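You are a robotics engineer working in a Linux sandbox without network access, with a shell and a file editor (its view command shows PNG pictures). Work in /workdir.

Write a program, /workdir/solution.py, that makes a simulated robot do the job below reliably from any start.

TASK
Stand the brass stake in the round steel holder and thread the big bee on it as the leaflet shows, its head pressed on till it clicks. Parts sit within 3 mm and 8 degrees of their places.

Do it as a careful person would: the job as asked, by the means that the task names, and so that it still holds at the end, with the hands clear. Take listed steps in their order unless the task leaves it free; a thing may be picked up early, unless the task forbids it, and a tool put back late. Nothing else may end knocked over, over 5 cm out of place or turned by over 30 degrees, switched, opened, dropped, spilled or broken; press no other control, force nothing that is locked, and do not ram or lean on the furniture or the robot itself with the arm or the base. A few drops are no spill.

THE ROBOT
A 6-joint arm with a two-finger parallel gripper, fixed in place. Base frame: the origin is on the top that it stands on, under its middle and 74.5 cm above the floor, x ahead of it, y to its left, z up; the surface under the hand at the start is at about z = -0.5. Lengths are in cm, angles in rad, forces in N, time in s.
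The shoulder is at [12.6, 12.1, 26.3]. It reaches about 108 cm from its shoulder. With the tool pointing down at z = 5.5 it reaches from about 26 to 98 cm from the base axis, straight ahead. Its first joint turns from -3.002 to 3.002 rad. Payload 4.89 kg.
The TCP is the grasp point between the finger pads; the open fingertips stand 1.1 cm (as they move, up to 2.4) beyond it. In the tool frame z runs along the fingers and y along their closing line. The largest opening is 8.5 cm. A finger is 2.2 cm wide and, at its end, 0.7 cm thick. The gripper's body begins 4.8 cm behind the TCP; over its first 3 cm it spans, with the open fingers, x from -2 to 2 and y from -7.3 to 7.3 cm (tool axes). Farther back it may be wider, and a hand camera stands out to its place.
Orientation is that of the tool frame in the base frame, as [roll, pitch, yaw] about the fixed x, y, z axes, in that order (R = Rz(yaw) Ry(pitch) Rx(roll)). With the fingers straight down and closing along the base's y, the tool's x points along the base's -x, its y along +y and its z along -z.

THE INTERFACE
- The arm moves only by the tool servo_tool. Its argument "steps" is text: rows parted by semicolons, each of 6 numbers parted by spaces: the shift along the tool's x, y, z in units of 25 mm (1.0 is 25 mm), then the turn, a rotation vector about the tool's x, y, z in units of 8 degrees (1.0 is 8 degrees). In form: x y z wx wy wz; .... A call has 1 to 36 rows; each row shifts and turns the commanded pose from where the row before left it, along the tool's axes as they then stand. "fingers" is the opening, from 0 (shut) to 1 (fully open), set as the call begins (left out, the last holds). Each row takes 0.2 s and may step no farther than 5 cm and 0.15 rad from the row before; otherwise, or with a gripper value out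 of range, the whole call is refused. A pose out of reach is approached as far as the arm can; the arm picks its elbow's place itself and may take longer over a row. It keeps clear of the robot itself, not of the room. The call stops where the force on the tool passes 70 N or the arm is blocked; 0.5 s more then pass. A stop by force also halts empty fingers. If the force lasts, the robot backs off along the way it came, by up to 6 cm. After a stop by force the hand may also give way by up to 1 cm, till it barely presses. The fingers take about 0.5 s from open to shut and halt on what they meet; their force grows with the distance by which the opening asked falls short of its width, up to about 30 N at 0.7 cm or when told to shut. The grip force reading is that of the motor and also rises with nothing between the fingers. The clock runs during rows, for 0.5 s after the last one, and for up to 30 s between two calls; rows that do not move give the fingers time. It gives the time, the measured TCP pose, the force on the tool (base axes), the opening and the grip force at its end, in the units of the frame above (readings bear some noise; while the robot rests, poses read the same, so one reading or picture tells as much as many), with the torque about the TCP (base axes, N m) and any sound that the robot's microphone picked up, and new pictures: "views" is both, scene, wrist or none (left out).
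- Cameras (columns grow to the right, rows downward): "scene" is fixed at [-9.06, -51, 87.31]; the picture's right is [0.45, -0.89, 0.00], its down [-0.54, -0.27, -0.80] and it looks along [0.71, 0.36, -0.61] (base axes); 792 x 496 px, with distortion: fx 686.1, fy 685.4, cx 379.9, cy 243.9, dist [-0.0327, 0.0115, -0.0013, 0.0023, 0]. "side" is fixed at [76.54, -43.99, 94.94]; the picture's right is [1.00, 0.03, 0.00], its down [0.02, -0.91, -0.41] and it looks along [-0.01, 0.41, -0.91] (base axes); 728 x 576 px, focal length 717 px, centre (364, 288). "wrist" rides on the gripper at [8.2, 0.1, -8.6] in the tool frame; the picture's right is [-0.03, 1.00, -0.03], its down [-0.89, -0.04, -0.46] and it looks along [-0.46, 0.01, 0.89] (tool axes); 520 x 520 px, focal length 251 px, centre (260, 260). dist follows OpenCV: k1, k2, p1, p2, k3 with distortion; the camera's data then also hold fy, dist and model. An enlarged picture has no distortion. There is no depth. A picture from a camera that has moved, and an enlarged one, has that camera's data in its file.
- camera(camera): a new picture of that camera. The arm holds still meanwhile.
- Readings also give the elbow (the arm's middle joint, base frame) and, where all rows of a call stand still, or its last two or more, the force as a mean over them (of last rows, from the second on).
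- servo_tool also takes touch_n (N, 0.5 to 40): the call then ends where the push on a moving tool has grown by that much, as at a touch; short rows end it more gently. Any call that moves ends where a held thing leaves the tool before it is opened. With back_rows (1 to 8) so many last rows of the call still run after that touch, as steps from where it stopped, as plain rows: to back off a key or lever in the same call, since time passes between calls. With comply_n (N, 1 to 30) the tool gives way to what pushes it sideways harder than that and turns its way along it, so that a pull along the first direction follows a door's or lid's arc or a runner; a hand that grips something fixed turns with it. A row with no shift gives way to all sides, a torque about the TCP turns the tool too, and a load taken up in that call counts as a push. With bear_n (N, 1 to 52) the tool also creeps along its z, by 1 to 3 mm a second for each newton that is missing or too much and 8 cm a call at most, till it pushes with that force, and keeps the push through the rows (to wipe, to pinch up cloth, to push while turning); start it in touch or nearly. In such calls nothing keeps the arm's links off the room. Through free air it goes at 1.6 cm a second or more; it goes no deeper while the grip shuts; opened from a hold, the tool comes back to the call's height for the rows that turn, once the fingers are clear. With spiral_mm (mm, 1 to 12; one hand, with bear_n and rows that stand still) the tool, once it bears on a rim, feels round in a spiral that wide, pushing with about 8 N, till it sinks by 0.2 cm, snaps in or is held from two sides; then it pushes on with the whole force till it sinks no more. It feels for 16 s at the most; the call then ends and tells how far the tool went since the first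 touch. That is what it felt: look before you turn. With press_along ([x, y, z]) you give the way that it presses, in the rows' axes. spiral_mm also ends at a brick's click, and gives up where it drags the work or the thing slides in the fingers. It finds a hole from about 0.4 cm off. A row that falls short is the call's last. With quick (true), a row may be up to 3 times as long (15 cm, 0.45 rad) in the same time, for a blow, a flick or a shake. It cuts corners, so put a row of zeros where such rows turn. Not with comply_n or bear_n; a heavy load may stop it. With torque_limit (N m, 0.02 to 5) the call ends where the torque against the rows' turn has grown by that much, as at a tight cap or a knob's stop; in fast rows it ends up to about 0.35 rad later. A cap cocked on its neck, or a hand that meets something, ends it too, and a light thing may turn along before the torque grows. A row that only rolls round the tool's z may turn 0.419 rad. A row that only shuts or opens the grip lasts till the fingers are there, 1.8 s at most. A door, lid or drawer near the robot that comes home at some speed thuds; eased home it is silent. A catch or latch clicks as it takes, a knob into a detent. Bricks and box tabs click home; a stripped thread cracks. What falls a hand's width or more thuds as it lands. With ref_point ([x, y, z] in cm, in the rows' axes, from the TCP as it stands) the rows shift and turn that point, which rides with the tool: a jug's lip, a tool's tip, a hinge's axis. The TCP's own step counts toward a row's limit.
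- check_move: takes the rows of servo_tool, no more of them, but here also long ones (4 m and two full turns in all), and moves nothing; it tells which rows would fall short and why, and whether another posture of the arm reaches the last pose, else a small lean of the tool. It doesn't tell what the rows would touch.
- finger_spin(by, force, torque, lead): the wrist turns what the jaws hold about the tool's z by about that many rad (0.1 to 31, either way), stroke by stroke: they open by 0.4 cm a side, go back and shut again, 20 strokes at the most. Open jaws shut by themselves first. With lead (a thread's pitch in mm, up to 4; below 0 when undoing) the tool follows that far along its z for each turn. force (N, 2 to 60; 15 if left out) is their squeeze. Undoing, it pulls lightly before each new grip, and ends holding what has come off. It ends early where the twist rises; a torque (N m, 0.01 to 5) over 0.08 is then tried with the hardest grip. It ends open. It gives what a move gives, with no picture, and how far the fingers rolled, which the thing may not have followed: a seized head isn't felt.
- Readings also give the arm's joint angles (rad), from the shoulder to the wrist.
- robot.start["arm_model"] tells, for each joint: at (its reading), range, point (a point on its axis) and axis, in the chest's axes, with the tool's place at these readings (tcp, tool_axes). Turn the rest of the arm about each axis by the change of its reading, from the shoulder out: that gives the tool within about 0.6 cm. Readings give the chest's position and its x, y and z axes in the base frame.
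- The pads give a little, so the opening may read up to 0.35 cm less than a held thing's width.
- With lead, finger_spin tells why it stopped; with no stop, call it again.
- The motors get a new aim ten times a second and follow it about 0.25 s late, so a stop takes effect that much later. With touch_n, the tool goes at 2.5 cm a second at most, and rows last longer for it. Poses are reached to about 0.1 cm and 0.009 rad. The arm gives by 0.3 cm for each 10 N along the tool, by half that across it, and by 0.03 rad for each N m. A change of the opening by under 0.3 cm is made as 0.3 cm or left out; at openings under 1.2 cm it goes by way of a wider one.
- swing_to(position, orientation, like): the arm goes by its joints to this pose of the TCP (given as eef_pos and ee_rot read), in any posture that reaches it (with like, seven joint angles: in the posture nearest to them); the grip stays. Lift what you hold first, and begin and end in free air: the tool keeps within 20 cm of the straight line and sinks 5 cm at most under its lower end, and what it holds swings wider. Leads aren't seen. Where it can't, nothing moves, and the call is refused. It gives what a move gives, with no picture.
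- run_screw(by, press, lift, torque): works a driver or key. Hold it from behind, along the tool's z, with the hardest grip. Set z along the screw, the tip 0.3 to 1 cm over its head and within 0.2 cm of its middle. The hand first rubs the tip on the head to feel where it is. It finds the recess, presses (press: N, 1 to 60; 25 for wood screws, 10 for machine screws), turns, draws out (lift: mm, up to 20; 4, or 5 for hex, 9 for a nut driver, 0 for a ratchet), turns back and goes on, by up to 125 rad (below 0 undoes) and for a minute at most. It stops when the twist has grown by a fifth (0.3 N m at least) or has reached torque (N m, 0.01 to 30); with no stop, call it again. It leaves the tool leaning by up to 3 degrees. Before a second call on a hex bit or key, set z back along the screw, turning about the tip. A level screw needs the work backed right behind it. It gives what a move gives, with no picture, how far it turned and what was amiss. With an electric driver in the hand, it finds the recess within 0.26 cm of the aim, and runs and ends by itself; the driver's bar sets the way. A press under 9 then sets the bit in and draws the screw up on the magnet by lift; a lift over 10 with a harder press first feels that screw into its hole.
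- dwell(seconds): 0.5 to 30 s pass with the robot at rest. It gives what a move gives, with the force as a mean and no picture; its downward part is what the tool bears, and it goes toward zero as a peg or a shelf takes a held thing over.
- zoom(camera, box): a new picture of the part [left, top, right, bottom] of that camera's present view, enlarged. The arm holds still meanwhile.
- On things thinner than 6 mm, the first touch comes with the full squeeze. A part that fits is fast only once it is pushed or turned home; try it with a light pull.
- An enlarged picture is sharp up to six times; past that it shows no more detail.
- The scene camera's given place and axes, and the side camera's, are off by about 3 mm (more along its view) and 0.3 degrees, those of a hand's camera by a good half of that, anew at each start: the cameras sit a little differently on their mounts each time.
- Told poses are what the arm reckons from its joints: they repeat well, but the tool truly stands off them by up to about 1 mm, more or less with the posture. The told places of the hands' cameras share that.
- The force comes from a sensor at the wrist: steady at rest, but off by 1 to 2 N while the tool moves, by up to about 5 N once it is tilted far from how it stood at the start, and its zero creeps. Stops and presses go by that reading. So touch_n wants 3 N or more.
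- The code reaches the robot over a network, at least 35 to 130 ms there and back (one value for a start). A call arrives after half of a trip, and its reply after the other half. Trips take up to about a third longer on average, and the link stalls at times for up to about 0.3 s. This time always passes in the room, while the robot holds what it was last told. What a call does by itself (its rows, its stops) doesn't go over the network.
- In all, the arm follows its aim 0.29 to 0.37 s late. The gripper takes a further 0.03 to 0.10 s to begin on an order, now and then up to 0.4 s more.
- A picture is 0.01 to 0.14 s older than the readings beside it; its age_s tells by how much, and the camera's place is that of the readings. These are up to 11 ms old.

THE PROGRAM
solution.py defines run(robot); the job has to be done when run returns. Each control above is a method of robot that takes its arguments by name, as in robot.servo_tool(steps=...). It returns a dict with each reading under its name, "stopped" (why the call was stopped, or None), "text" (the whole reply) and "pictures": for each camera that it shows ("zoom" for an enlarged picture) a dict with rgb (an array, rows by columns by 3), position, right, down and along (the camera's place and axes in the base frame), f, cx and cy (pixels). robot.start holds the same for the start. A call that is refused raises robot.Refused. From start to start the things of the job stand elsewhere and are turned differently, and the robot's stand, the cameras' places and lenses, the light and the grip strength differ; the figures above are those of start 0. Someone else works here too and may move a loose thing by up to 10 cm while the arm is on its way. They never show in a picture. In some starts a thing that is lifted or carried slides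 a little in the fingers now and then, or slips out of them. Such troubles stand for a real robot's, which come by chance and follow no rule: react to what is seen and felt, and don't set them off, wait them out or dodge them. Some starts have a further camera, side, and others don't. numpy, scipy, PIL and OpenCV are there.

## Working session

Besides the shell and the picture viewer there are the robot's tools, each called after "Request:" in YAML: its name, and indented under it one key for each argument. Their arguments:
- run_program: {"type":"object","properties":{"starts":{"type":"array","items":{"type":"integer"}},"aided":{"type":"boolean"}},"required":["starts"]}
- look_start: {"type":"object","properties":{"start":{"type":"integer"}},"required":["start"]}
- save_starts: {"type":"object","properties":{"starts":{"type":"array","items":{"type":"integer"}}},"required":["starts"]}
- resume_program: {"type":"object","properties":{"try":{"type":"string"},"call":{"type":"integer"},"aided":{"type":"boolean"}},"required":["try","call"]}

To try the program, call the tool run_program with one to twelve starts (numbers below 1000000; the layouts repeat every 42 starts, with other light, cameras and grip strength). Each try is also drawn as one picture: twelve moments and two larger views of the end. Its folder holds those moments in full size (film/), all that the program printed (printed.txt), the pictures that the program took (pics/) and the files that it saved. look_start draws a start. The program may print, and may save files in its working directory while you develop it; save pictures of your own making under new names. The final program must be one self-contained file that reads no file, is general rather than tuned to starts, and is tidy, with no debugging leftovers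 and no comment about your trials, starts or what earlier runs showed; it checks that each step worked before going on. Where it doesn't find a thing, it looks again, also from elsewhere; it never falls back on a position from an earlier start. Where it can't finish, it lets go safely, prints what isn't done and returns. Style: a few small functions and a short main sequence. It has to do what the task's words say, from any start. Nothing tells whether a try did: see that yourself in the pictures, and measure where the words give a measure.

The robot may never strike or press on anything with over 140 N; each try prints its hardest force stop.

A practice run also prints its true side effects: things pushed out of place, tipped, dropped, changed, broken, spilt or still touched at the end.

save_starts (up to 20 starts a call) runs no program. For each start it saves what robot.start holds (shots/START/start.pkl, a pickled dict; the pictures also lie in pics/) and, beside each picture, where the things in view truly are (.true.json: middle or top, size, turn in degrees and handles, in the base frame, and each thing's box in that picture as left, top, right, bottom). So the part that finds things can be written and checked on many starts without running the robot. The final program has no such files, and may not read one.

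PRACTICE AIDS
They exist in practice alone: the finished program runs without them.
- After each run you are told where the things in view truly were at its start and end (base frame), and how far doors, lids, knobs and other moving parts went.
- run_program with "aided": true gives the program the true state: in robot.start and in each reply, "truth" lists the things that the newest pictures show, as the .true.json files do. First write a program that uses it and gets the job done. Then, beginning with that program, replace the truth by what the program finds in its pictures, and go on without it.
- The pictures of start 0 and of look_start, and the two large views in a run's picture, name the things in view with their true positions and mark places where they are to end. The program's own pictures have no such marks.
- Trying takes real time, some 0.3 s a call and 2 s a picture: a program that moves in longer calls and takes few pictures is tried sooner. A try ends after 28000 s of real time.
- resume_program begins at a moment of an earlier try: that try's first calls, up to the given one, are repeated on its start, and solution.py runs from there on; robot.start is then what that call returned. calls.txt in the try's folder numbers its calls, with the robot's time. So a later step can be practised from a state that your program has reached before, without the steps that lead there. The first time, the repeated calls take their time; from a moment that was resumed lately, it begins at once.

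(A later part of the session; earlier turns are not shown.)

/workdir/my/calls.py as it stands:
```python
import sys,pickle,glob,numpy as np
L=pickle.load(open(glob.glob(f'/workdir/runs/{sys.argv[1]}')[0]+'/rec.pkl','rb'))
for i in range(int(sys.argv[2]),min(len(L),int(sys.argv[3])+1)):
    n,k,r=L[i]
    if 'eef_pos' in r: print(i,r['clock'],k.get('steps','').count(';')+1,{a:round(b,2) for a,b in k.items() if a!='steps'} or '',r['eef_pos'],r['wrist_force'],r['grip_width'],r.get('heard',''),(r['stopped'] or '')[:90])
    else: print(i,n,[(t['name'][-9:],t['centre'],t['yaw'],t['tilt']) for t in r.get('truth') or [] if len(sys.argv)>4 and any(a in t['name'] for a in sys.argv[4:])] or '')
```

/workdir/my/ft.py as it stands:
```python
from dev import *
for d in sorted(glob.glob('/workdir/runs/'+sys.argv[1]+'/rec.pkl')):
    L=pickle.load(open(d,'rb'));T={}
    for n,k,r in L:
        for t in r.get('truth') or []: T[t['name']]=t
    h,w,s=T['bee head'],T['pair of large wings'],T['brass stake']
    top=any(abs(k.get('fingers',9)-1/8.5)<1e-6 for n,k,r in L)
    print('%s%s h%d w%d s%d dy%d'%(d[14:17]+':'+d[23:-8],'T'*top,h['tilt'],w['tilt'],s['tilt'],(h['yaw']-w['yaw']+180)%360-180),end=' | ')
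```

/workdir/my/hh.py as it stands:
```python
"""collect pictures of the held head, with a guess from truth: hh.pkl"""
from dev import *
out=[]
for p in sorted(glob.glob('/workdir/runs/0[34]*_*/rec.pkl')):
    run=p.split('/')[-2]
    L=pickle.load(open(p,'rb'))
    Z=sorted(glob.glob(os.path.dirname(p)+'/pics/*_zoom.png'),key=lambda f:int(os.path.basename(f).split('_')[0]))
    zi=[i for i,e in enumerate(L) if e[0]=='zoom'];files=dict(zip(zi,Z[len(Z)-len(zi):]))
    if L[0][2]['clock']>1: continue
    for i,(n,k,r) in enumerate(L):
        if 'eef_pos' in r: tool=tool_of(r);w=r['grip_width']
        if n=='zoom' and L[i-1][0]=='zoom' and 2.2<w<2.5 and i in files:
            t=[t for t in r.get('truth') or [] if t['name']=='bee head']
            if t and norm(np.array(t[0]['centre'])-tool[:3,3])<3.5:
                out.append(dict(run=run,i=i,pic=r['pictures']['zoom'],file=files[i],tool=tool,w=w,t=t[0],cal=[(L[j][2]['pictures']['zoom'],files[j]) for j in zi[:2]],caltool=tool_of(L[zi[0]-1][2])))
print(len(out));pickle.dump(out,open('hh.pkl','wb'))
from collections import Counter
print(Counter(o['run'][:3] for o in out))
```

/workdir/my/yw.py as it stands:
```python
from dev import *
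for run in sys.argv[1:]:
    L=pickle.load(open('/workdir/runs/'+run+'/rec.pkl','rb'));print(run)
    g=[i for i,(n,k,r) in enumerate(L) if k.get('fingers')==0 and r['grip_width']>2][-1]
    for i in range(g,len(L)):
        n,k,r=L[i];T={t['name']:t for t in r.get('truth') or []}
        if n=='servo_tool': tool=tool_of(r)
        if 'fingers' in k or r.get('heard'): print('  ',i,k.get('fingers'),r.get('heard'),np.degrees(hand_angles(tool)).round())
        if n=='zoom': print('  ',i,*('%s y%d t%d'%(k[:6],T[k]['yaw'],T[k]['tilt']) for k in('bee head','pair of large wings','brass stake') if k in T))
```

Request:
run_program:
  starts: [302,308,312,313,314,315,316,317,318,319,320,321]
  aided: true

```text
start 302: the program ran to its end; ended at 466 s after 287 calls; force stops 0; side effects: none; picture: runs/048_start302/film.png
truly, at the start (base frame, cm): round steel holder middle [80.3, 28.7, 1.7], turned 21.0 degrees; brass stake middle [91.3, 26.0, 8.6], turned -37.0 degrees; tapered tail bead middle [94.4, 39.4, 1.0], turned -22.0 degrees; flat bead middle [96.6, 17.1, 0.5], turned 83.0 degrees; flat bead middle [75.4, 12.3, 0.5], turned 64.0 degrees; flat bead middle [65.0, 35.2, 0.5], turned 21.0 degrees; pair of large wings middle [85.4, 13.9, 0.6], turned -90.0 degrees; barrel bead middle [66.0, 24.4, 0.8], turned -123.0 degrees; bee head middle [91.7, 16.7, 1.2], turned -41.0 degrees; guide plate middle [49.1, 2.5, 0.7], turned 15.0 degrees; round punch middle [33.1, 0.2, 3.0], turned 10.0 degrees; round punch middle [32.3, 4.7, 3.0], turned 10.0 degrees; cutter die middle [47.1, 13.9, 2.5], turned 5.0 degrees; round punch middle [31.5, 9.2, 3.0], turned 10.0 degrees; thumb nut middle [66.7, 8.3, 0.7], turned 80.0 degrees; round punch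 middle [30.6, 13.7, 3.0], turned 10.0 degrees
truly, at the end (base frame, cm): round steel holder middle [80.3, 28.7, 1.7], turned 21.0 degrees; brass stake middle [80.5, 28.6, 8.6], turned -39.0 degrees; tapered tail bead middle [80.5, 28.6, 8.6], turned 16.0 degrees; flat bead middle [80.7, 28.6, 12.3], turned -158.0 degrees; flat bead middle [80.6, 28.6, 11.2], turned 73.0 degrees; flat bead middle [80.6, 28.6, 10.1], turned 9.0 degrees; pair of large wings middle [80.8, 27.7, 13.4], turned -171.0 degrees; barrel bead middle [80.8, 28.5, 14.7], turned -122.0 degrees; bee head middle [80.8, 28.5, 17.2], turned -170.0 degrees; wooden stake rest middle [91.1, 25.9, 1.5], turned 7.0 degrees; bee leaflet middle [85.0, 53.4, 13.2], turned 14.0 degrees; thumb nut middle [61.6, 20.2, 0.7], turned 92.0 degrees; thumb nut middle [66.7, 8.3, 0.7], turned 80.0 degrees
Setback: the head is no longer where it was seen.

start 308: the program ran to its end; ended at 705 s after 465 calls; force stops 0; side effects: none; picture: runs/048_start308/film.png
truly, at the start (base frame, cm): round steel holder middle [86.3, -10.8, 1.1], turned 156.0 degrees; brass stake middle [94.5, -11.6, 8.0], turned -15.0 degrees; tapered tail bead middle [77.8, -8.0, 0.4], turned -145.0 degrees; flat bead middle [67.8, -23.0, -0.1], turned 26.0 degrees; flat bead middle [79.0, 1.5, -0.1], turned -161.0 degrees; flat bead middle [69.1, -11.7, -0.1], turned -88.0 degrees; pair of large wings middle [94.3, -26.9, 0.0], turned 173.0 degrees; barrel bead middle [97.2, -1.9, 0.2], turned -152.0 degrees; bee head middle [109.6, -7.6, 0.6], turned 173.0 degrees; cutter leaflet middle [46.9, 23.3, 12.6], turned -10.0 degrees; round punch middle [34.8, 8.7, 2.4], turned -10.0 degrees; can strip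 middle [52.1, 5.0, 0.6], turned -19.0 degrees; strip rest middle [52.1, 5.0, 0.0], turned -19.0 degrees; round punch middle [34.0, 4.2, 2.4], turned -10.0 degrees; round punch middle [33.3, -0.4, 2.4], turned -10.0 degrees; cutter die middle [48.7, -5.8, 1.9], turned -1.0 degrees
truly, at the end (base frame, cm): round steel holder middle [86.3, -10.8, 1.1], turned 156.0 degrees; brass stake middle [86.3, -10.6, 8.0], turned -15.0 degrees; tapered tail bead middle [86.3, -10.6, 7.9], turned -142.0 degrees; flat bead middle [86.3, -10.5, 9.5], turned 35.0 degrees; flat bead middle [86.3, -10.5, 10.6], turned -170.0 degrees; flat bead middle [86.3, -10.5, 11.7], turned -88.0 degrees; pair of large wings middle [86.6, -9.7, 12.8], turned -21.0 degrees; barrel bead middle [86.3, -10.4, 14.1], turned -51.0 degrees; bee head middle [119.2, -34.0, 0.3], turned -166.0 degrees; wooden stake rest middle [94.5, -11.8, 0.9], turned 0.0 degrees; bee leaflet middle [96.3, 14.9, 12.6], turned -8.0 degrees; thumb nut middle [64.7, -7.5, 0.1], turned 124.0 degrees; thumb nut middle [63.6, -14.9, 0.1], turned 30.0 degrees
Setback: the head slipped out of the fingers.
Not done: the head is not to be found. Not in place: head.

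start 312: the program ran to its end; ended at 436 s after 250 calls; force stops 0; side effects: none; picture: runs/048_start312/film.png
truly, at the start (base frame, cm): round steel holder middle [65.7, -14.8, 1.6], turned 68.0 degrees; brass stake middle [87.3, -2.9, 8.5], turned -33.0 degrees; tapered tail bead middle [91.4, -10.5, 0.9], turned -138.0 degrees; flat bead middle [86.5, -26.2, 0.5], turned -8.0 degrees; flat bead middle [98.6, -1.1, 0.5], turned 176.0 degrees; flat bead middle [71.1, 0.6, 0.5], turned -9.0 degrees; pair of large wings middle [81.7, -11.0, 0.6], turned -167.0 degrees; barrel bead middle [65.3, 4.5, 0.7], turned -32.0 degrees; bee head middle [60.3, 7.4, 1.1], turned -80.0 degrees; guide plate middle [42.3, -11.6, 0.6], turned -14.0 degrees; thumb nut middle [61.3, -8.6, 0.6], turned 51.0 degrees; cutter die middle [42.8, -2.9, 2.4], turned -9.0 degrees
truly, at the end (base frame, cm): round steel holder middle [65.7, -14.8, 1.6], turned 68.0 degrees; brass stake middle [65.9, -15.0, 8.5], turned -53.0 degrees; tapered tail bead middle [65.9, -15.1, 8.5], turned -153.0 degrees; flat bead middle [66.0, -15.2, 12.2], turned -9.0 degrees; flat bead middle [66.0, -15.1, 11.2], turned -86.0 degrees; flat bead middle [65.9, -15.1, 10.1], turned -29.0 degrees; pair of large wings middle [65.6, -15.9, 13.4], turned 150.0 degrees; barrel bead middle [66.0, -15.2, 14.7], turned -52.0 degrees; bee head middle [66.1, -15.3, 17.2], turned 151.0 degrees; thumb nut middle [61.3, -8.6, 0.6], turned 51.0 degrees; thumb nut middle [62.4, -3.4, 0.6], turned 72.0 degrees; wooden stake rest middle [87.3, -3.1, 1.4], turned -24.0 degrees; bee leaflet middle [90.1, 15.8, 13.2], turned -13.0 degrees; cutter die middle [42.8, -2.9, 2.4], turned -9.0 degrees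; guide plate middle [42.3, -11.6, 0.6], turned -14.0 degrees; can strip middle [44.6, 9.4, 1.2], turned -1.0 degrees

start 313: the program ran to its end; ended at 413 s after 244 calls; force stops 0; side effects: none; picture: runs/048_start313/film.png
truly, at the start (base frame, cm): round steel holder middle [68.5, 4.5, 1.5], turned -6.0 degrees; brass stake middle [78.7, 10.4, 8.4], turned -25.0 degrees; tapered tail bead middle [86.9, -3.1, 0.8], turned -120.0 degrees; flat bead middle [70.5, -5.8, 0.4], turned 70.0 degrees; flat bead middle [93.5, 12.3, 0.4], turned 147.0 degrees; flat bead middle [57.2, 13.6, 0.4], turned 64.0 degrees; pair of large wings middle [59.3, -0.3, 0.4], turned 100.0 degrees; barrel bead middle [80.3, -3.7, 0.6], turned 15.0 degrees; bee head middle [97.5, -2.5, 1.0], turned 131.0 degrees; cutter leaflet middle [32.3, 29.0, 13.1], turned -2.0 degrees; round punch middle [22.0, 11.0, 2.8], turned -1.0 degrees; round punch middle [22.0, 6.4, 2.8], turned -1.0 degrees; can strip middle [39.9, 12.5, 1.0], turned 7.0 degrees; strip rest middle [39.9, 12.5, 0.4], turned 7.0 degrees; round punch middle [21.9, 1.8, 2.8], turned -1.0 degrees; round punch middle [21.9, -2.8, 2.8], turned -1.0 degrees
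truly, at the end (base frame, cm): round steel holder middle [68.5, 4.5, 1.5], turned -6.0 degrees; brass stake middle [68.6, 4.7, 8.4], turned -35.0 degrees; tapered tail bead middle [68.6, 4.7, 8.4], turned -117.0 degrees; flat bead middle [68.6, 4.9, 12.1], turned 80.0 degrees; flat bead middle [68.6, 4.8, 11.0], turned 137.0 degrees; flat bead middle [68.6, 4.8, 9.9], turned 46.0 degrees; pair of large wings middle [68.5, 4.1, 13.3], turned 171.0 degrees; barrel bead middle [68.6, 4.9, 14.6], turned 15.0 degrees; bee head middle [68.7, 5.0, 17.0], turned 171.0 degrees; wooden stake rest middle [78.7, 10.4, 1.3], turned -25.0 degrees; thumb nut middle [53.5, 4.0, 0.5], turned 109.0 degrees; thumb nut middle [54.5, -10.3, 0.5], turned 134.0 degrees; bee leaflet middle [76.9, 28.9, 13.1], turned -2.0 degrees; cutter die middle [39.8, -0.5, 2.3], turned -9.0 degrees; can strip middle [39.9, 12.5, 1.0], turned 7.0 degrees; strip rest middle [39.9, 12.5, 0.4], turned 7.0 degrees

start 314: the program ran to its end; ended at 503 s after 284 calls; force stops 0; side effects: none; picture: runs/048_start314/film.png
truly, at the start (base frame, cm): round steel holder middle [18.0, 79.5, 1.0], turned 35.0 degrees; brass stake middle [4.2, 73.3, 7.9], turned 15.0 degrees; tapered tail bead middle [4.0, 64.1, 0.3], turned -55.0 degrees; flat bead middle [22.2, 92.2, -0.2], turned 125.0 degrees; flat bead middle [1.2, 82.0, -0.2], turned -26.0 degrees; flat bead middle [-1.2, 56.6, -0.2], turned -70.0 degrees; pair of large wings middle [19.7, 66.3, -0.1], turned -77.0 degrees; barrel bead middle [8.2, 89.5, 0.1], turned 103.0 degrees; bee head middle [7.8, 79.0, 0.5], turned 167.0 degrees; guide plate middle [18.2, 32.9, 0.0], turned 67.0 degrees; thumb nut middle [12.6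, 45.6, 0.0], turned -158.0 degrees; cutter die middle [4.7, 37.1, 1.8], turned 90.0 degrees; round punch middle [12.6, 16.4, 2.3], turned 76.0 degrees; thumb nut middle [5.7, 53.5, 0.0], turned -175.0 degrees; round punch middle [8.2, 17.5, 2.3], turned 76.0 degrees; round punch middle [3.7, 18.6, 2.3], turned 76.0 degrees
truly, at the end (base frame, cm): round steel holder middle [18.0, 79.5, 1.0], turned 35.0 degrees; brass stake middle [18.2, 79.5, 7.9], turned 4.0 degrees; tapered tail bead middle [18.3, 79.5, 7.9], turned -75.0 degrees; flat bead middle [18.4, 79.5, 11.6], turned 146.0 degrees; flat bead middle [18.4, 79.5, 10.5], turned -36.0 degrees; flat bead middle [18.3, 79.5, 9.4], turned -77.0 degrees; pair of large wings middle [19.2, 79.2, 12.7], turned -112.0 degrees; barrel bead middle [18.5, 79.5, 14.0], turned 102.0 degrees; bee head middle [18.6, 79.5, 16.5], turned -112.0 degrees; wooden stake rest middle [4.0, 73.3, 0.8], turned 68.0 degrees; bee leaflet middle [-14.2, 78.7, 12.5], turned 79.0 degrees; thumb nut middle [5.7, 53.5, 0.0], turned -175.0 degrees
Setback: the yellow flat bead is no longer where it was seen.

start 315: the program ran to its end; ended at 568 s after 291 calls; force stops 0; side effects: none; picture: runs/048_start315/film.png
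truly, at the start (base frame, cm): round steel holder middle [93.5, -50.2, 1.4], turned -153.0 degrees; brass stake middle [72.5, -38.9, 8.3], turned 4.0 degrees; tapered tail bead middle [72.8, -28.2, 0.7], turned -159.0 degrees; flat bead middle [65.4, -34.3, 0.3], turned 81.0 degrees; flat bead middle [79.2, -28.6, 0.3], turned 75.0 degrees; flat bead middle [56.4, -30.4, 0.3], turned -55.0 degrees; pair of large wings middle [57.4, -39.3, 0.4], turned 128.0 degrees; barrel bead middle [60.6, -21.7, 0.5], turned -52.0 degrees; bee head middle [85.1, -35.2, 0.9], turned -116.0 degrees; cutter leaflet middle [47.6, 9.1, 13.0], turned -34.0 degrees; round punch middle [30.0, -0.3, 2.7], turned -34.0 degrees; can strip middle [44.3, -10.7, 1.0], turned -30.0 degrees; round punch middle [27.4, -4.2, 2.7], turned -34.0 degrees; strip rest middle [44.3, -10.7, 0.3], turned -30.0 degrees; round punch middle [24.9, -8.0, 2.7], turned -34.0 degrees; cutter die middle [38.4, -17.1, 2.2], turned -34.0 degrees
truly, at the end (base frame, cm): round steel holder middle [93.5, -50.2, 1.4], turned -153.0 degrees; brass stake middle [93.7, -50.1, 8.3], turned 14.0 degrees; tapered tail bead middle [93.7, -50.1, 8.3], turned 79.0 degrees; flat bead middle [93.9, -50.1, 12.0], turned -69.0 degrees; flat bead middle [93.8, -50.1, 11.0], turned -65.0 degrees; flat bead middle [93.8, -50.1, 9.9], turned 147.0 degrees; pair of large wings middle [94.1, -49.3, 13.2], turned -20.0 degrees; barrel bead middle [94.0, -50.0, 14.5], turned 138.0 degrees; bee head middle [94.0, -50.0, 17.0], turned -21.0 degrees; bee leaflet middle [88.0, -16.6, 13.0], turned -34.0 degrees; wooden stake rest middle [72.6, -39.0, 1.2], turned -11.0 degrees
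Setback: the fingers missed the tail bead.

start 316: the program ran to its end; ended at 514 s after 302 calls; force stops 0; side effects: none; picture: runs/048_start316/film.png
truly, at the start (base frame, cm): round steel holder middle [20.9, 66.6, 0.8], turned 169.0 degrees; brass stake middle [7.9, 80.6, 7.7], turned 51.0 degrees; tapered tail bead middle [21.8, 50.2, 0.1], turned 54.0 degrees; flat bead middle [-1.3, 55.5, -0.3], turned -146.0 degrees; flat bead middle [15.2, 87.7, -0.3], turned 64.0 degrees; flat bead middle [-4.1, 64.0, -0.3], turned -44.0 degrees; pair of large wings middle [1.2, 72.7, -0.2], turned 168.0 degrees; barrel bead middle [3.1, 62.1, -0.1], turned -45.0 degrees; bee head middle [7.1, 56.4, 0.3], turned 159.0 degrees; thumb nut middle [-1.9, 49.8, -0.2], turned 146.0 degrees; bee leaflet middle [-16.5, 77.9, 12.4], turned 76.0 degrees; can strip middle [-9.2, 37.4, 0.4], turned 86.0 degrees; strip rest middle [-9.2, 37.4, -0.3], turned 86.0 degrees; cutter leaflet middle [-27.5, 33.2, 12.4], turned 76.0 degrees; cutter die middle [0.3, 35.1, 1.6], turned 75.0 degrees; thumb nut middle [12.2, 51.9, -0.2], turned -145.0 degrees
truly, at the end (base frame, cm): round steel holder middle [20.9, 66.6, 0.8], turned 169.0 degrees; brass stake middle [20.8, 66.7, 7.7], turned 40.0 degrees; tapered tail bead middle [20.8, 66.7, 7.7], turned 151.0 degrees; flat bead middle [20.7, 66.7, 11.4], turned -165.0 degrees; flat bead middle [20.7, 66.7, 10.3], turned 54.0 degrees; flat bead middle [20.7, 66.6, 9.3], turned 6.0 degrees; pair of large wings middle [19.9, 67.0, 12.6], turned 69.0 degrees; barrel bead middle [20.6, 66.8, 13.9], turned -54.0 degrees; bee head middle [20.5, 66.8, 16.4], turned 70.0 degrees; thumb nut middle [12.2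, 51.9, -0.2], turned -145.0 degrees; wooden stake rest middle [8.0, 80.3, 0.6], turned 79.0 degrees
Setback: the yellow flat bead slipped out of the fingers.

start 317: the program ran to its end; ended at 432 s after 258 calls; force stops 0; side effects: none; picture: runs/048_start317/film.png
truly, at the start (base frame, cm): round steel holder middle [83.6, -8.4, 1.7], turned 152.0 degrees; brass stake middle [98.9, -8.3, 8.6], turned -67.0 degrees; tapered tail bead middle [99.3, -25.4, 1.0], turned 2.0 degrees; flat bead middle [81.5, -16.4, 0.5], turned -52.0 degrees; flat bead middle [92.2, -10.4, 0.5], turned -71.0 degrees; flat bead middle [77.1, -4.5, 0.5], turned -112.0 degrees; pair of large wings middle [74.3, -23.3, 0.6], turned -73.0 degrees; barrel bead middle [77.8, 6.4, 0.8], turned 18.0 degrees; bee head middle [87.8, -18.7, 1.2], turned -154.0 degrees; cutter leaflet middle [51.4, 21.6, 13.2], turned -13.0 degrees; can strip middle [57.7, 2.9, 1.2], turned -15.0 degrees; strip rest middle [57.7, 2.9, 0.6], turned -15.0 degrees; cutter die middle [53.1, -5.4, 2.5], turned -16.0 degrees; thumb nut middle [70.1, -5.4, 0.7], turned 92.0 degrees; round punch middle [35.9, 8.2, 3.0], turned -12.0 degrees; thumb nut middle [68.2, -11.6, 0.7], turned 37.0 degrees
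truly, at the end (base frame, cm): round steel holder middle [83.6, -8.4, 1.7], turned 152.0 degrees; brass stake middle [83.6, -8.7, 8.6], turned -73.0 degrees; tapered tail bead middle [83.6, -8.7, 8.6], turned 150.0 degrees; flat bead middle [83.6, -8.7, 10.1], turned -11.0 degrees; flat bead middle [83.6, -8.8, 11.2], turned -130.0 degrees; flat bead middle [83.6, -8.8, 12.3], turned -121.0 degrees; pair of large wings middle [83.9, -8.1, 13.5], turned -20.0 degrees; barrel bead middle [83.6, -8.9, 14.7], turned 9.0 degrees; bee head middle [83.6, -9.0, 17.2], turned -26.0 degrees; bee leaflet middle [105.6, 7.5, 13.2], turned -8.0 degrees; wooden stake rest middle [98.8, -7.9, 1.5], turned -6.0 degrees; thumb nut middle [70.1, -5.4, 0.7], turned 92.0 degrees; thumb nut middle [68.2, -11.6, 0.7], turned 37.0 degrees; can strip middle [57.7, 2.9, 1.2], turned -15.0 degrees; strip rest middle [57.7, 2.9, 0.6], turned -15.0 degrees

start 318: the program ran to its end; ended at 472 s after 292 calls; force stops 0; side effects: none; picture: runs/048_start318/film.png
truly, at the start (base frame, cm): round steel holder middle [72.5, 26.0, 0.8], turned -60.0 degrees; brass stake middle [80.5, 26.7, 7.7], turned 22.0 degrees; tapered tail bead middle [59.0, 6.0, 0.1], turned -143.0 degrees; flat bead middle [58.3, 27.5, -0.3], turned -75.0 degrees; flat bead middle [74.2, 9.3, -0.3], turned 90.0 degrees; flat bead middle [61.1, 13.2, -0.3], turned -71.0 degrees; pair of large wings middle [67.9, 7.8, -0.2], turned -70.0 degrees; barrel bead middle [63.3, 22.7, -0.1], turned 49.0 degrees; bee head middle [72.0, 15.7, 0.3], turned 110.0 degrees
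truly, at the end (base frame, cm): round steel holder middle [72.5, 26.0, 0.8], turned -60.0 degrees; brass stake middle [72.7, 26.2, 7.7], turned 17.0 degrees; tapered tail bead middle [72.7, 26.1, 7.7], turned -111.0 degrees; flat bead middle [72.7, 26.2, 9.3], turned -74.0 degrees; flat bead middle [72.8, 26.2, 10.3], turned -179.0 degrees; flat bead middle [72.8, 26.2, 11.4], turned -61.0 degrees; pair of large wings middle [72.7, 27.1, 12.6], turned 8.0 degrees; barrel bead middle [72.8, 26.3, 13.9], turned 48.0 degrees; bee head middle [72.9, 26.4, 16.4], turned 8.0 degrees; wooden stake rest middle [80.6, 26.6, 0.6], turned 22.0 degrees; bee leaflet middle [72.7, 47.5, 12.4], turned 15.0 degrees; thumb nut middle [57.0, 18.7, -0.2], turned 67.0 degrees; thumb nut middle [51.7, 15.1, -0.2], turned 148.0 degrees
Setback: the black flat bead slipped out of the fingers.

start 319: the program ran to its end; ended at 580 s after 337 calls; force stops 0; side effects: none; picture: runs/048_start319/film.png
truly, at the start (base frame, cm): round steel holder middle [3.7, -88.7, 1.6], turned 72.0 degrees; brass stake middle [19.4, -91.7, 8.5], turned -112.0 degrees; tapered tail bead middle [29.2, -64.6, 0.9], turned -171.0 degrees; flat bead middle [13.3, -89.7, 0.4], turned -6.0 degrees; flat bead middle [16.3, -75.4, 0.4], turned -180.0 degrees; flat bead middle [9.0, -97.4, 0.4], turned 52.0 degrees; pair of large wings middle [4.4, -80.5, 0.5], turned 19.0 degrees; barrel bead middle [12.2, -69.8, 0.7], turned -150.0 degrees; bee head middle [13.9, -81.0, 1.1], turned 167.0 degrees; cutter leaflet middle [35.8, -37.5, 13.1], turned -86.0 degrees; round punch middle [18.7, -29.3, 2.9], turned -86.0 degrees; round punch middle [14.1, -29.6, 2.9], turned -86.0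 degrees; can strip middle [20.5, -45.3, 1.1], turned -78.0 degrees; strip rest middle [20.5, -45.3, 0.5], turned -78.0 degrees; round punch middle [9.6, -29.9, 2.9], turned -86.0 degrees; punch stand middle [7.3, -30.1, 0.7], turned -86.0 degrees
truly, at the end (base frame, cm): round steel holder middle [3.7, -88.7, 1.6], turned 72.0 degrees; brass stake middle [3.9, -88.7, 8.5], turned -131.0 degrees; tapered tail bead middle [3.9, -88.6, 8.5], turned 28.0 degrees; flat bead middle [3.9, -88.6, 10.0], turned 68.0 degrees; flat bead middle [4.0, -88.6, 11.1], turned 170.0 degrees; flat bead middle [4.0, -88.6, 12.2], turned -156.0 degrees; pair of large wings middle [4.8, -88.8, 13.3], turned -100.0 degrees; barrel bead middle [4.1, -88.6, 14.6], turned -155.0 degrees; bee head middle [4.1, -88.6, 17.1], turned -96.0 degrees; thumb nut middle [9.3, -61.5, 0.6], turned -41.0 degrees; wooden stake rest middle [19.3, -91.5, 1.4], turned -77.0 degrees; thumb nut middle [19.9, -62.7, 0.6], turned 20.0 degrees; bee leaflet middle [37.7, -88.9, 13.1], turned -88.0 degrees; guide plate middle [-4.4, -47.9, 0.6], turned -90.0 degrees; cutter die middle [9.5, -46.5, 2.4], turned -86.0 degrees
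Setback: the fingers met something on their way to the tail bead.

start 320: the program ran to its end; ended at 404 s after 235 calls; force stops 0; side effects: none; picture: runs/048_start320/film.png
truly, at the start (base frame, cm): round steel holder middle [73.7, -1.5, 0.8], turned -11.0 degrees; brass stake middle [86.2, -2.8, 7.7], turned 42.0 degrees; tapered tail bead middle [70.1, -11.7, 0.1], turned 61.0 degrees; flat bead middle [96.3, 5.2, -0.3], turned -9.0 degrees; flat bead middle [65.0, 4.8, -0.3], turned -98.0 degrees; flat bead middle [58.9, -9.9, -0.3], turned -78.0 degrees; pair of large wings middle [85.4, -15.9, -0.2], turned 83.0 degrees; barrel bead middle [72.0, 11.2, -0.1], turned -160.0 degrees; bee head middle [75.4, -14.9, 0.3], turned -21.0 degrees; cutter leaflet middle [36.7, 30.0, 12.4], turned -9.0 degrees; can strip middle [42.6, 12.9, 0.4], turned -3.0 degrees; strip rest middle [42.6, 12.9, -0.3], turned -3.0 degrees; thumb nut middle [59.2, 3.5, -0.2], turned 40.0 degrees; cutter die middle [40.3, 3.6, 1.6], turned -9.0 degrees; thumb nut middle [57.2, -1.5, -0.2], turned 47.0 degrees; bee leaflet middle [81.3, 22.8, 12.4], turned -11.0 degrees
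truly, at the end (base frame, cm): round steel holder middle [73.7, -1.5, 0.8], turned -11.0 degrees; brass stake middle [73.8, -1.7, 7.7], turned 45.0 degrees; tapered tail bead middle [73.8, -1.7, 7.7], turned 68.0 degrees; flat bead middle [73.8, -1.7, 9.3], turned -8.0 degrees; flat bead middle [73.9, -1.8, 10.4], turned -98.0 degrees; flat bead middle [73.9, -1.8, 11.4], turned -57.0 degrees; pair of large wings middle [73.8, -2.7, 12.6], turned 171.0 degrees; barrel bead middle [74.0, -1.9, 13.9], turned 130.0 degrees; bee head middle [74.0, -2.0, 16.4], turned 172.0 degrees; wooden stake rest middle [86.0, -2.8, 0.6], turned -18.0 degrees; bee leaflet middle [81.3, 22.8, 12.4], turned -11.0 degrees; thumb nut middle [59.2, 3.5, -0.2], turned 40.0 degrees; thumb nut middle [57.2, -1.5, -0.2], turned 47.0 degrees

start 321: the program ran to its end; ended at 497 s after 269 calls; force stops 0; side effects: none; picture: runs/048_start321/film.png
truly, at the start (base frame, cm): round steel holder middle [24.5, -97.3, 1.2], turned 31.0 degrees; brass stake middle [13.1, -76.1, 8.1], turned -82.0 degrees; tapered tail bead middle [20.5, -53.7, 0.5], turned -106.0 degrees; flat bead middle [11.6, -68.4, 0.1], turned -148.0 degrees; flat bead middle [27.2, -69.5, 0.1], turned 72.0 degrees; flat bead middle [0.5, -76.3, 0.1], turned 72.0 degrees; pair of large wings middle [13.0, -61.3, 0.2], turned 38.0 degrees; barrel bead middle [29.5, -51.8, 0.3], turned 105.0 degrees; bee head middle [27.1, -83.4, 0.7], turned -47.0 degrees; thumb nut middle [12.7, -52.7, 0.2], turned 43.0 degrees; cutter die middle [9.8, -37.2, 2.0], turned -71.0 degrees; thumb nut middle [1.8, -55.9, 0.2], turned 39.0 degrees; guide plate middle [0.1, -39.1, 0.2], turned -79.0 degrees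; can strip middle [19.4, -35.1, 0.8], turned -82.0 degrees; strip rest middle [19.4, -35.1, 0.1], turned -82.0 degrees; round punch middle [5.2, -20.2, 2.5], turned -81.0 degrees
truly, at the end (base frame, cm): round steel holder middle [24.5, -97.3, 1.2], turned 31.0 degrees; brass stake middle [24.4, -97.6, 8.1], turned -84.0 degrees; tapered tail bead middle [24.4, -97.6, 8.1], turned 100.0 degrees; flat bead middle [24.4, -97.7, 11.8], turned 80.0 degrees; flat bead middle [24.4, -97.7, 10.7], turned -81.0 degrees; flat bead middle [24.4, -97.6, 9.7], turned -81.0 degrees; pair of large wings middle [25.1, -97.4, 13.0], turned -61.0 degrees; barrel bead middle [24.3, -97.8, 14.3], turned -96.0 degrees; bee head middle [24.3, -97.9, 16.8], turned -64.0 degrees; wooden stake rest middle [13.0, -76.2, 1.0], turned -80.0 degrees; bee leaflet middle [43.5, -78.2, 12.8], turned -82.0 degrees
```

```bash
cd /workdir/my; python ft.py '048_*'; python yw.py 048_start317 048_start319 048_start321; python calls.py 048_start308 226 245 head
```

```text
048:302 h2 w2 s2 dy1 | 048:308 h108 w2 s2 dy-145 | 048:312 h2 w2 s2 dy1 | 048:313 h2 w2 s2 dy0 | 048:314 h2 w2 s2 dy0 | 048:315 h3 w2 s2 dy-1 | 048:316 h3 w2 s2 dy1 | 048:317 h1 w2 s2 dy-6 | 048:318 h2 w2 s2 dy0 | 048:319 h2 w2 s2 dy4 | 048:320 h3 w2 s2 dy1 | 048:321 h2 w2 s2 dy-3 | 048_start317
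   232 0.0 None [-3. -0.]
   236 bee he y-20 t3 pair o y-20 t2 brass  y-73 t2
   238 bee he y-20 t3 pair o y-20 t2 brass  y-73 t2
   239 bee he y-20 t3 pair o y-20 t2 brass  y-73 t2
   247 None snap [164.   2.]
   252 0.4588235294117647 None [164.   1.]
   255 bee he y-26 t1 pair o y-20 t2 brass  y-73 t2
   257 bee he y-26 t1 pair o y-20 t2 brass  y-73 t2
048_start319
   310 0.0 None [71. 10.]
   314 bee he y-100 t1 pair o y-100 t1 brass  y-131 t1
   316 bee he y-100 t1 pair o y-100 t1 brass  y-131 t1
   317 bee he y-100 t1 pair o y-100 t1 brass  y-131 t1
   328 None snap [-167.   11.]
   331 0.4588235294117647 None [-167.   12.]
   334 bee he y-96 t2 pair o y-100 t2 brass  y-131 t2
   336 bee he y-96 t2 pair o y-100 t2 brass  y-131 t2
048_start321
   241 0.0 None [130.  30.]
   245 bee he y-61 t2 pair o y-60 t2 brass  y-83 t2
   247 bee he y-61 t2 pair o y-60 t2 brass  y-83 t2
   248 bee he y-61 t2 pair o y-60 t2 brass  y-83 t2
   259 None snap [-100.   28.]
   263 0.4588235294117647 None [-100.   28.]
   266 bee he y-64 t2 pair o y-61 t2 brass  y-84 t2
   268 bee he y-64 t2 pair o y-61 t2 brass  y-84 t2
226 zoom [('bee head', [119.2, -34.0, 0.3], -166.0, 108)]
227 zoom [('bee head', [119.2, -34.0, 0.3], -166.0, 108)]
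228 zoom [('bee head', [119.2, -34.0, 0.3], -166.0, 108)]
229 342.7 3  [86.21, -10.83, 17.5] [0.2, -0.2, 0.0] 0.4  
230 344.9 2 {'touch_n': 4} [86.16, -10.88, 14.47] [1.1, -0.1, -0.3] 0.4  
231 346.2 2 {'fingers': 0.22} [86.16, -10.88, 14.47] [0.4, -0.3, 0.3] 1.89  
232 347.5 3  [86.23, -10.74, 19.12] [0.1, -0.1, -0.7] 1.89  
233 348.8 3  [90.02, -6.3, 20.57] [-0.3, 0.2, -0.2] 1.89  
234 zoom [('bee head', [119.2, -34.0, 0.3], -166.0, 108)]
235 350.4 4  [86.17, -16.62, 20.67] [0.8, 0.3, -0.8] 1.89  
236 zoom [('bee head', [119.2, -34.0, 0.3], -166.0, 108)]
237 356.7 5  [86.21, -16.58, 30.99] [0.1, -0.3, -0.5] 1.89  
238 359.8 12 {'fingers': 0.55} [77.8, -7.9, 6.66] [0.0, -0.1, -0.5] 4.68  
239 zoom [('bee head', [119.2, -34.0, 0.3], -166.0, 108)]
240 366.1 2 {'touch_n': 10} [77.89, -8.02, 5.15] [0.1, -0.4, 0.0] 4.68  
241 368.4 2 {'touch_n': 5} [77.75, -8.07, 1.69] [0.5, -0.4, 0.4] 4.68  
242 370.3 2 {'fingers': 0.0} [77.75, -8.07, 1.71] [0.2, -0.3, 0.1] 3.13  
243 371.9 5  [77.74, -8.07, 5.25] [0.0, 0.0, -0.5] 3.13  
244 375.3 13  [86.29, -10.87, 19.84] [0.4, 0.1, -0.2] 3.13  
245 376.6 3  [90.03, -6.35, 21.39] [0.0, 0.0, -0.1] 3.13  
```

```bash
cd /workdir/my; python calls.py 048_start308 45 76 head;python calls.py 048_start317 240 254 head; python calls.py 048_start319 318 333 head
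```

```text
45 71.0 2 {'touch_n': 10} [108.2, -7.67, 5.47] [-0.4, 1.3, 0.1] 7.44  
46 73.4 2 {'touch_n': 5} [108.16, -7.59, 1.87] [-0.5, 0.6, 0.4] 7.44  
47 74.9 2 {'fingers': 0.0} [108.15, -7.61, 1.91] [-0.7, 0.8, 2.7] 3.19  
48 76.6 5  [108.15, -7.59, 5.33] [-0.5, 1.2, -0.1] 3.19  
49 78.0 30  [105.96, -7.12, 12.37] [-0.1, 0.8, 0.0] 0.0  stopped in row 4: the held thing left the tool; the commanded pose is now the measured one
50 79.4 2 {'fingers': 0.46} [105.97, -7.13, 12.39] [-0.1, 1.2, 0.3] 3.88  
51 81.8 8  [104.33, -7.06, 30.97] [-0.4, 0.9, 0.3] 3.88  
52 83.5 5  [104.34, -7.05, 30.96] [-0.1, 1.0, 0.3] 3.88  
53 89.2 25 {'fingers': 1.0} [50.02, -10.36, 30.97] [0.6, 0.0, 0.1] 8.53  
54 zoom [('bee head', [119.2, -34.0, 0.3], -166.0, 108)]
55 zoom [('bee head', [119.2, -34.0, 0.3], -166.0, 108)]
56 zoom [('bee head', [119.2, -34.0, 0.3], -166.0, 108)]
57 zoom [('bee head', [119.2, -34.0, 0.3], -166.0, 108)]
58 zoom [('bee head', [119.2, -34.0, 0.3], -166.0, 108)]
59 zoom [('bee head', [119.2, -34.0, 0.3], -166.0, 108)]
60 zoom [('bee head', [119.2, -34.0, 0.3], -166.0, 108)]
61 zoom [('bee head', [119.2, -34.0, 0.3], -166.0, 108)]
62 zoom [('bee head', [119.2, -34.0, 0.3], -166.0, 108)]
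63 zoom [('bee head', [119.2, -34.0, 0.3], -166.0, 108)]
64 zoom [('bee head', [119.2, -34.0, 0.3], -166.0, 108)]
65 zoom [('bee head', [119.2, -34.0, 0.3], -166.0, 108)]
66 zoom [('bee head', [119.2, -34.0, 0.3], -166.0, 108)]
67 zoom [('bee head', [119.2, -34.0, 0.3], -166.0, 108)]
68 zoom [('bee head', [119.2, -34.0, 0.3], -166.0, 108)]
69 zoom [('bee head', [119.2, -34.0, 0.3], -166.0, 108)]
70 zoom [('bee head', [119.2, -34.0, 0.3], -166.0, 108)]
71 zoom [('bee head', [119.2, -34.0, 0.3], -166.0, 108)]
72 zoom [('bee head', [119.2, -34.0, 0.3], -166.0, 108)]
73 zoom [('bee head', [119.2, -34.0, 0.3], -166.0, 108)]
74 zoom [('bee head', [119.2, -34.0, 0.3], -166.0, 108)]
75 zoom [('bee head', [119.2, -34.0, 0.3], -166.0, 108)]
76 zoom [('bee head', [119.2, -34.0, 0.3], -166.0, 108)]
240 411.5 4  [83.69, -8.99, 19.9] [0.7, -0.3, -0.2] 2.37  
241 412.9 2 {'touch_n': 4} [83.67, -9.07, 19.04] [0.3, -0.1, -1.6] 2.37  stopped in row 2: the force on the tool changed by as much as was asked; the commanded pos
242 413.9 2  [83.68, -9.07, 19.06] [0.4, 0.3, 0.2] 2.37  
243 415.0 2  [83.65, -8.97, 19.03] [0.8, -0.3, 4.2] 2.37  
244 416.1 2  [83.74, -9.03, 19.04] [0.7, -0.3, 5.7] 2.37  
245 417.2 2  [83.66, -9.01, 18.94] [0.7, 0.0, 8.1] 2.37  
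246 418.3 2  [83.67, -9.03, 18.89] [0.4, -0.1, 9.1] 2.37  
247 419.4 2  [83.68, -9.0, 18.49] [0.1, -0.1, 6.1] 2.37 snap 
248 420.5 2  [83.67, -9.07, 18.42] [0.3, 0.9, 6.7] 2.37  
249 421.5 2  [83.68, -9.0, 18.41] [0.0, 0.5, 8.4] 2.37  
250 422.6 2  [83.67, -8.98, 18.4] [0.3, 0.0, 10.7] 2.37  
251 423.7 2  [83.64, -8.95, 18.41] [0.4, -0.1, 4.2] 2.37  
252 425.4 2 {'fingers': 0.46} [83.64, -8.95, 18.41] [0.1, -0.2, 0.1] 3.87  
253 426.5 2  [83.67, -9.15, 21.35] [0.2, 0.0, -0.5] 3.87  
254 427.9 3  [84.05, -15.01, 22.81] [-0.1, 0.9, -0.2] 3.87  
318 558.3 5  [4.47, -88.62, 20.08] [0.3, -0.7, -0.5] 2.4  
319 559.7 2 {'touch_n': 4} [4.44, -88.67, 19.41] [-0.1, -1.2, 0.8] 2.4  stopped in row 2: the force on the tool changed by as much as was asked; the commanded pos
320 560.9 2  [4.45, -88.68, 19.39] [0.2, -0.8, 2.9] 2.4  
321 562.0 2  [4.4, -88.62, 19.36] [-0.2, -1.0, 4.0] 2.4  
322 563.2 2  [4.47, -88.62, 19.29] [0.2, -1.0, 5.9] 2.4  
323 564.3 2  [4.37, -88.63, 19.29] [0.4, -0.8, 7.6] 2.4  
324 565.5 2  [4.48, -88.62, 19.17] [0.5, -0.8, 9.0] 2.4  
325 566.6 2  [4.44, -88.59, 19.14] [0.9, -1.1, 10.5] 2.4  
326 567.8 2  [4.39, -88.64, 19.08] [0.7, -0.9, 11.8] 2.4  
327 569.0 2  [4.44, -88.65, 19.03] [0.8, -0.7, 13.4] 2.4  
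328 570.1 2  [4.4, -88.6, 18.54] [0.2, -0.7, 8.2] 2.4 snap 
329 571.3 2  [4.43, -88.65, 18.53] [0.6, -0.6, 11.4] 2.4  
330 572.4 2  [4.39, -88.59, 18.54] [0.3, -1.1, 3.7] 2.4  
331 574.2 2 {'fingers': 0.46} [4.4, -88.59, 18.55] [0.0, -1.3, -0.8] 3.89  
332 575.4 2  [4.48, -88.57, 21.41] [-0.1, -0.8, -0.4] 3.89  
333 576.8 3  [5.4, -82.77, 22.5] [0.2, -0.8, -0.8] 3.89  
```

```bash
cd /workdir/my; cat ../runs/047_start308/printed.txt; sed -i "s/if n=='zoom': print('  ',i,/if n=='zoom': print('  ',i,np.degrees(hand_angles(tool)).round(1),/" yw.py; python yw.py 048_start317 048_start319 048_start321; sed -i "s#0\[34\]\*_\*#0[345]*_*#" hh.py; python hh.py; python ht.py -q
```

```text
048_start317
   232 0.0 None [-3. -0.]
   236 [169.7   0.9] bee he y-20 t3 pair o y-20 t2 brass  y-73 t2
   238 [169.7   0.9] bee he y-20 t3 pair o y-20 t2 brass  y-73 t2
   239 [169.7   0.9] bee he y-20 t3 pair o y-20 t2 brass  y-73 t2
   247 None snap [164.   2.]
   252 0.4588235294117647 None [164.   1.]
   255 [163.7   1.9] bee he y-26 t1 pair o y-20 t2 brass  y-73 t2
   257 [163.8   1.9] bee he y-26 t1 pair o y-20 t2 brass  y-73 t2
048_start319
   310 0.0 None [71. 10.]
   314 [-169.9   11.1] bee he y-100 t1 pair o y-100 t1 brass  y-131 t1
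   316 [-169.9   11.1] bee he y-100 t1 pair o y-100 t1 brass  y-131 t1
   317 [-169.9   11.1] bee he y-100 t1 pair o y-100 t1 brass  y-131 t1
   328 None snap [-167.   11.]
   331 0.4588235294117647 None [-167.   12.]
   334 [-166.7   11.6] bee he y-96 t2 pair o y-100 t2 brass  y-131 t2
   336 [-166.7   11.6] bee he y-96 t2 pair o y-100 t2 brass  y-131 t2
048_start321
   241 0.0 None [130.  30.]
   245 [-100.    28.2] bee he y-61 t2 pair o y-60 t2 brass  y-83 t2
   247 [-100.    28.2] bee he y-61 t2 pair o y-60 t2 brass  y-83 t2
   248 [-100.    28.2] bee he y-61 t2 pair o y-60 t2 brass  y-83 t2
   259 None snap [-100.   28.]
   263 0.4588235294117647 None [-100.   28.]
   266 [-99.7  27.9] bee he y-64 t2 pair o y-61 t2 brass  y-84 t2
   268 [-99.7  27.9] bee he y-64 t2 pair o y-61 t2 brass  y-84 t2
55
Counter({'030': 12, '047': 12, '048': 11, '031': 10, '045': 8, '032': 2})
5 030_start117 254 tilt 3 lean 8 [-2.3 -2.3 -2.3 -2.3 -2.4]
15 031_start124 215 tilt 2 lean 2 [-3.6 -3.6 -3.5 -3.4 -3.4]
19 031_start140 248 tilt 2 lean 1 [-2.7 -2.7 -2.7 -2.6 -2.9]
23 032_start209 232 tilt 2 lean 19 [2. 2. 2. 2. 2.]
32 047_start300 300 tilt 2 lean 1 [2.3 2.3 2.3 2.4 2.2]
37 047_start305 210 tilt 1 lean 1 [-2.4 -2.4 -2.5 -2.5 -2.5]
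38 047_start306 198 tilt 3 lean 2 [2.2 2.2 2.2 3.8 4.1]
40 047_start308 239 tilt 2 lean 0 [-2.  -2.  -2.  -2.1 -2. ]
42 047_start310 278 tilt 3 lean 0 [4.1 4.1 4.1 4.1 4. ]
44 048_start302 268 tilt 3 lean -0 [ -2.   -1.7  -2.   -0.3 -57.2]
45 048_start312 231 tilt 2 lean 2 [-2.3 -2.3 -2.3 -2.2 -2.3]
52 048_start319 317 tilt 1 lean 11 [-3.1 -3.1 -3.1 -3.1 -3.1]
53 048_start320 217 tilt 1 lean 1 [-3.  -3.  -3.  -3.  -3.1]
rms [1.51 1.5  1.5  1.54 7.86]
[42 15 52 53 19 37  5 32]
```

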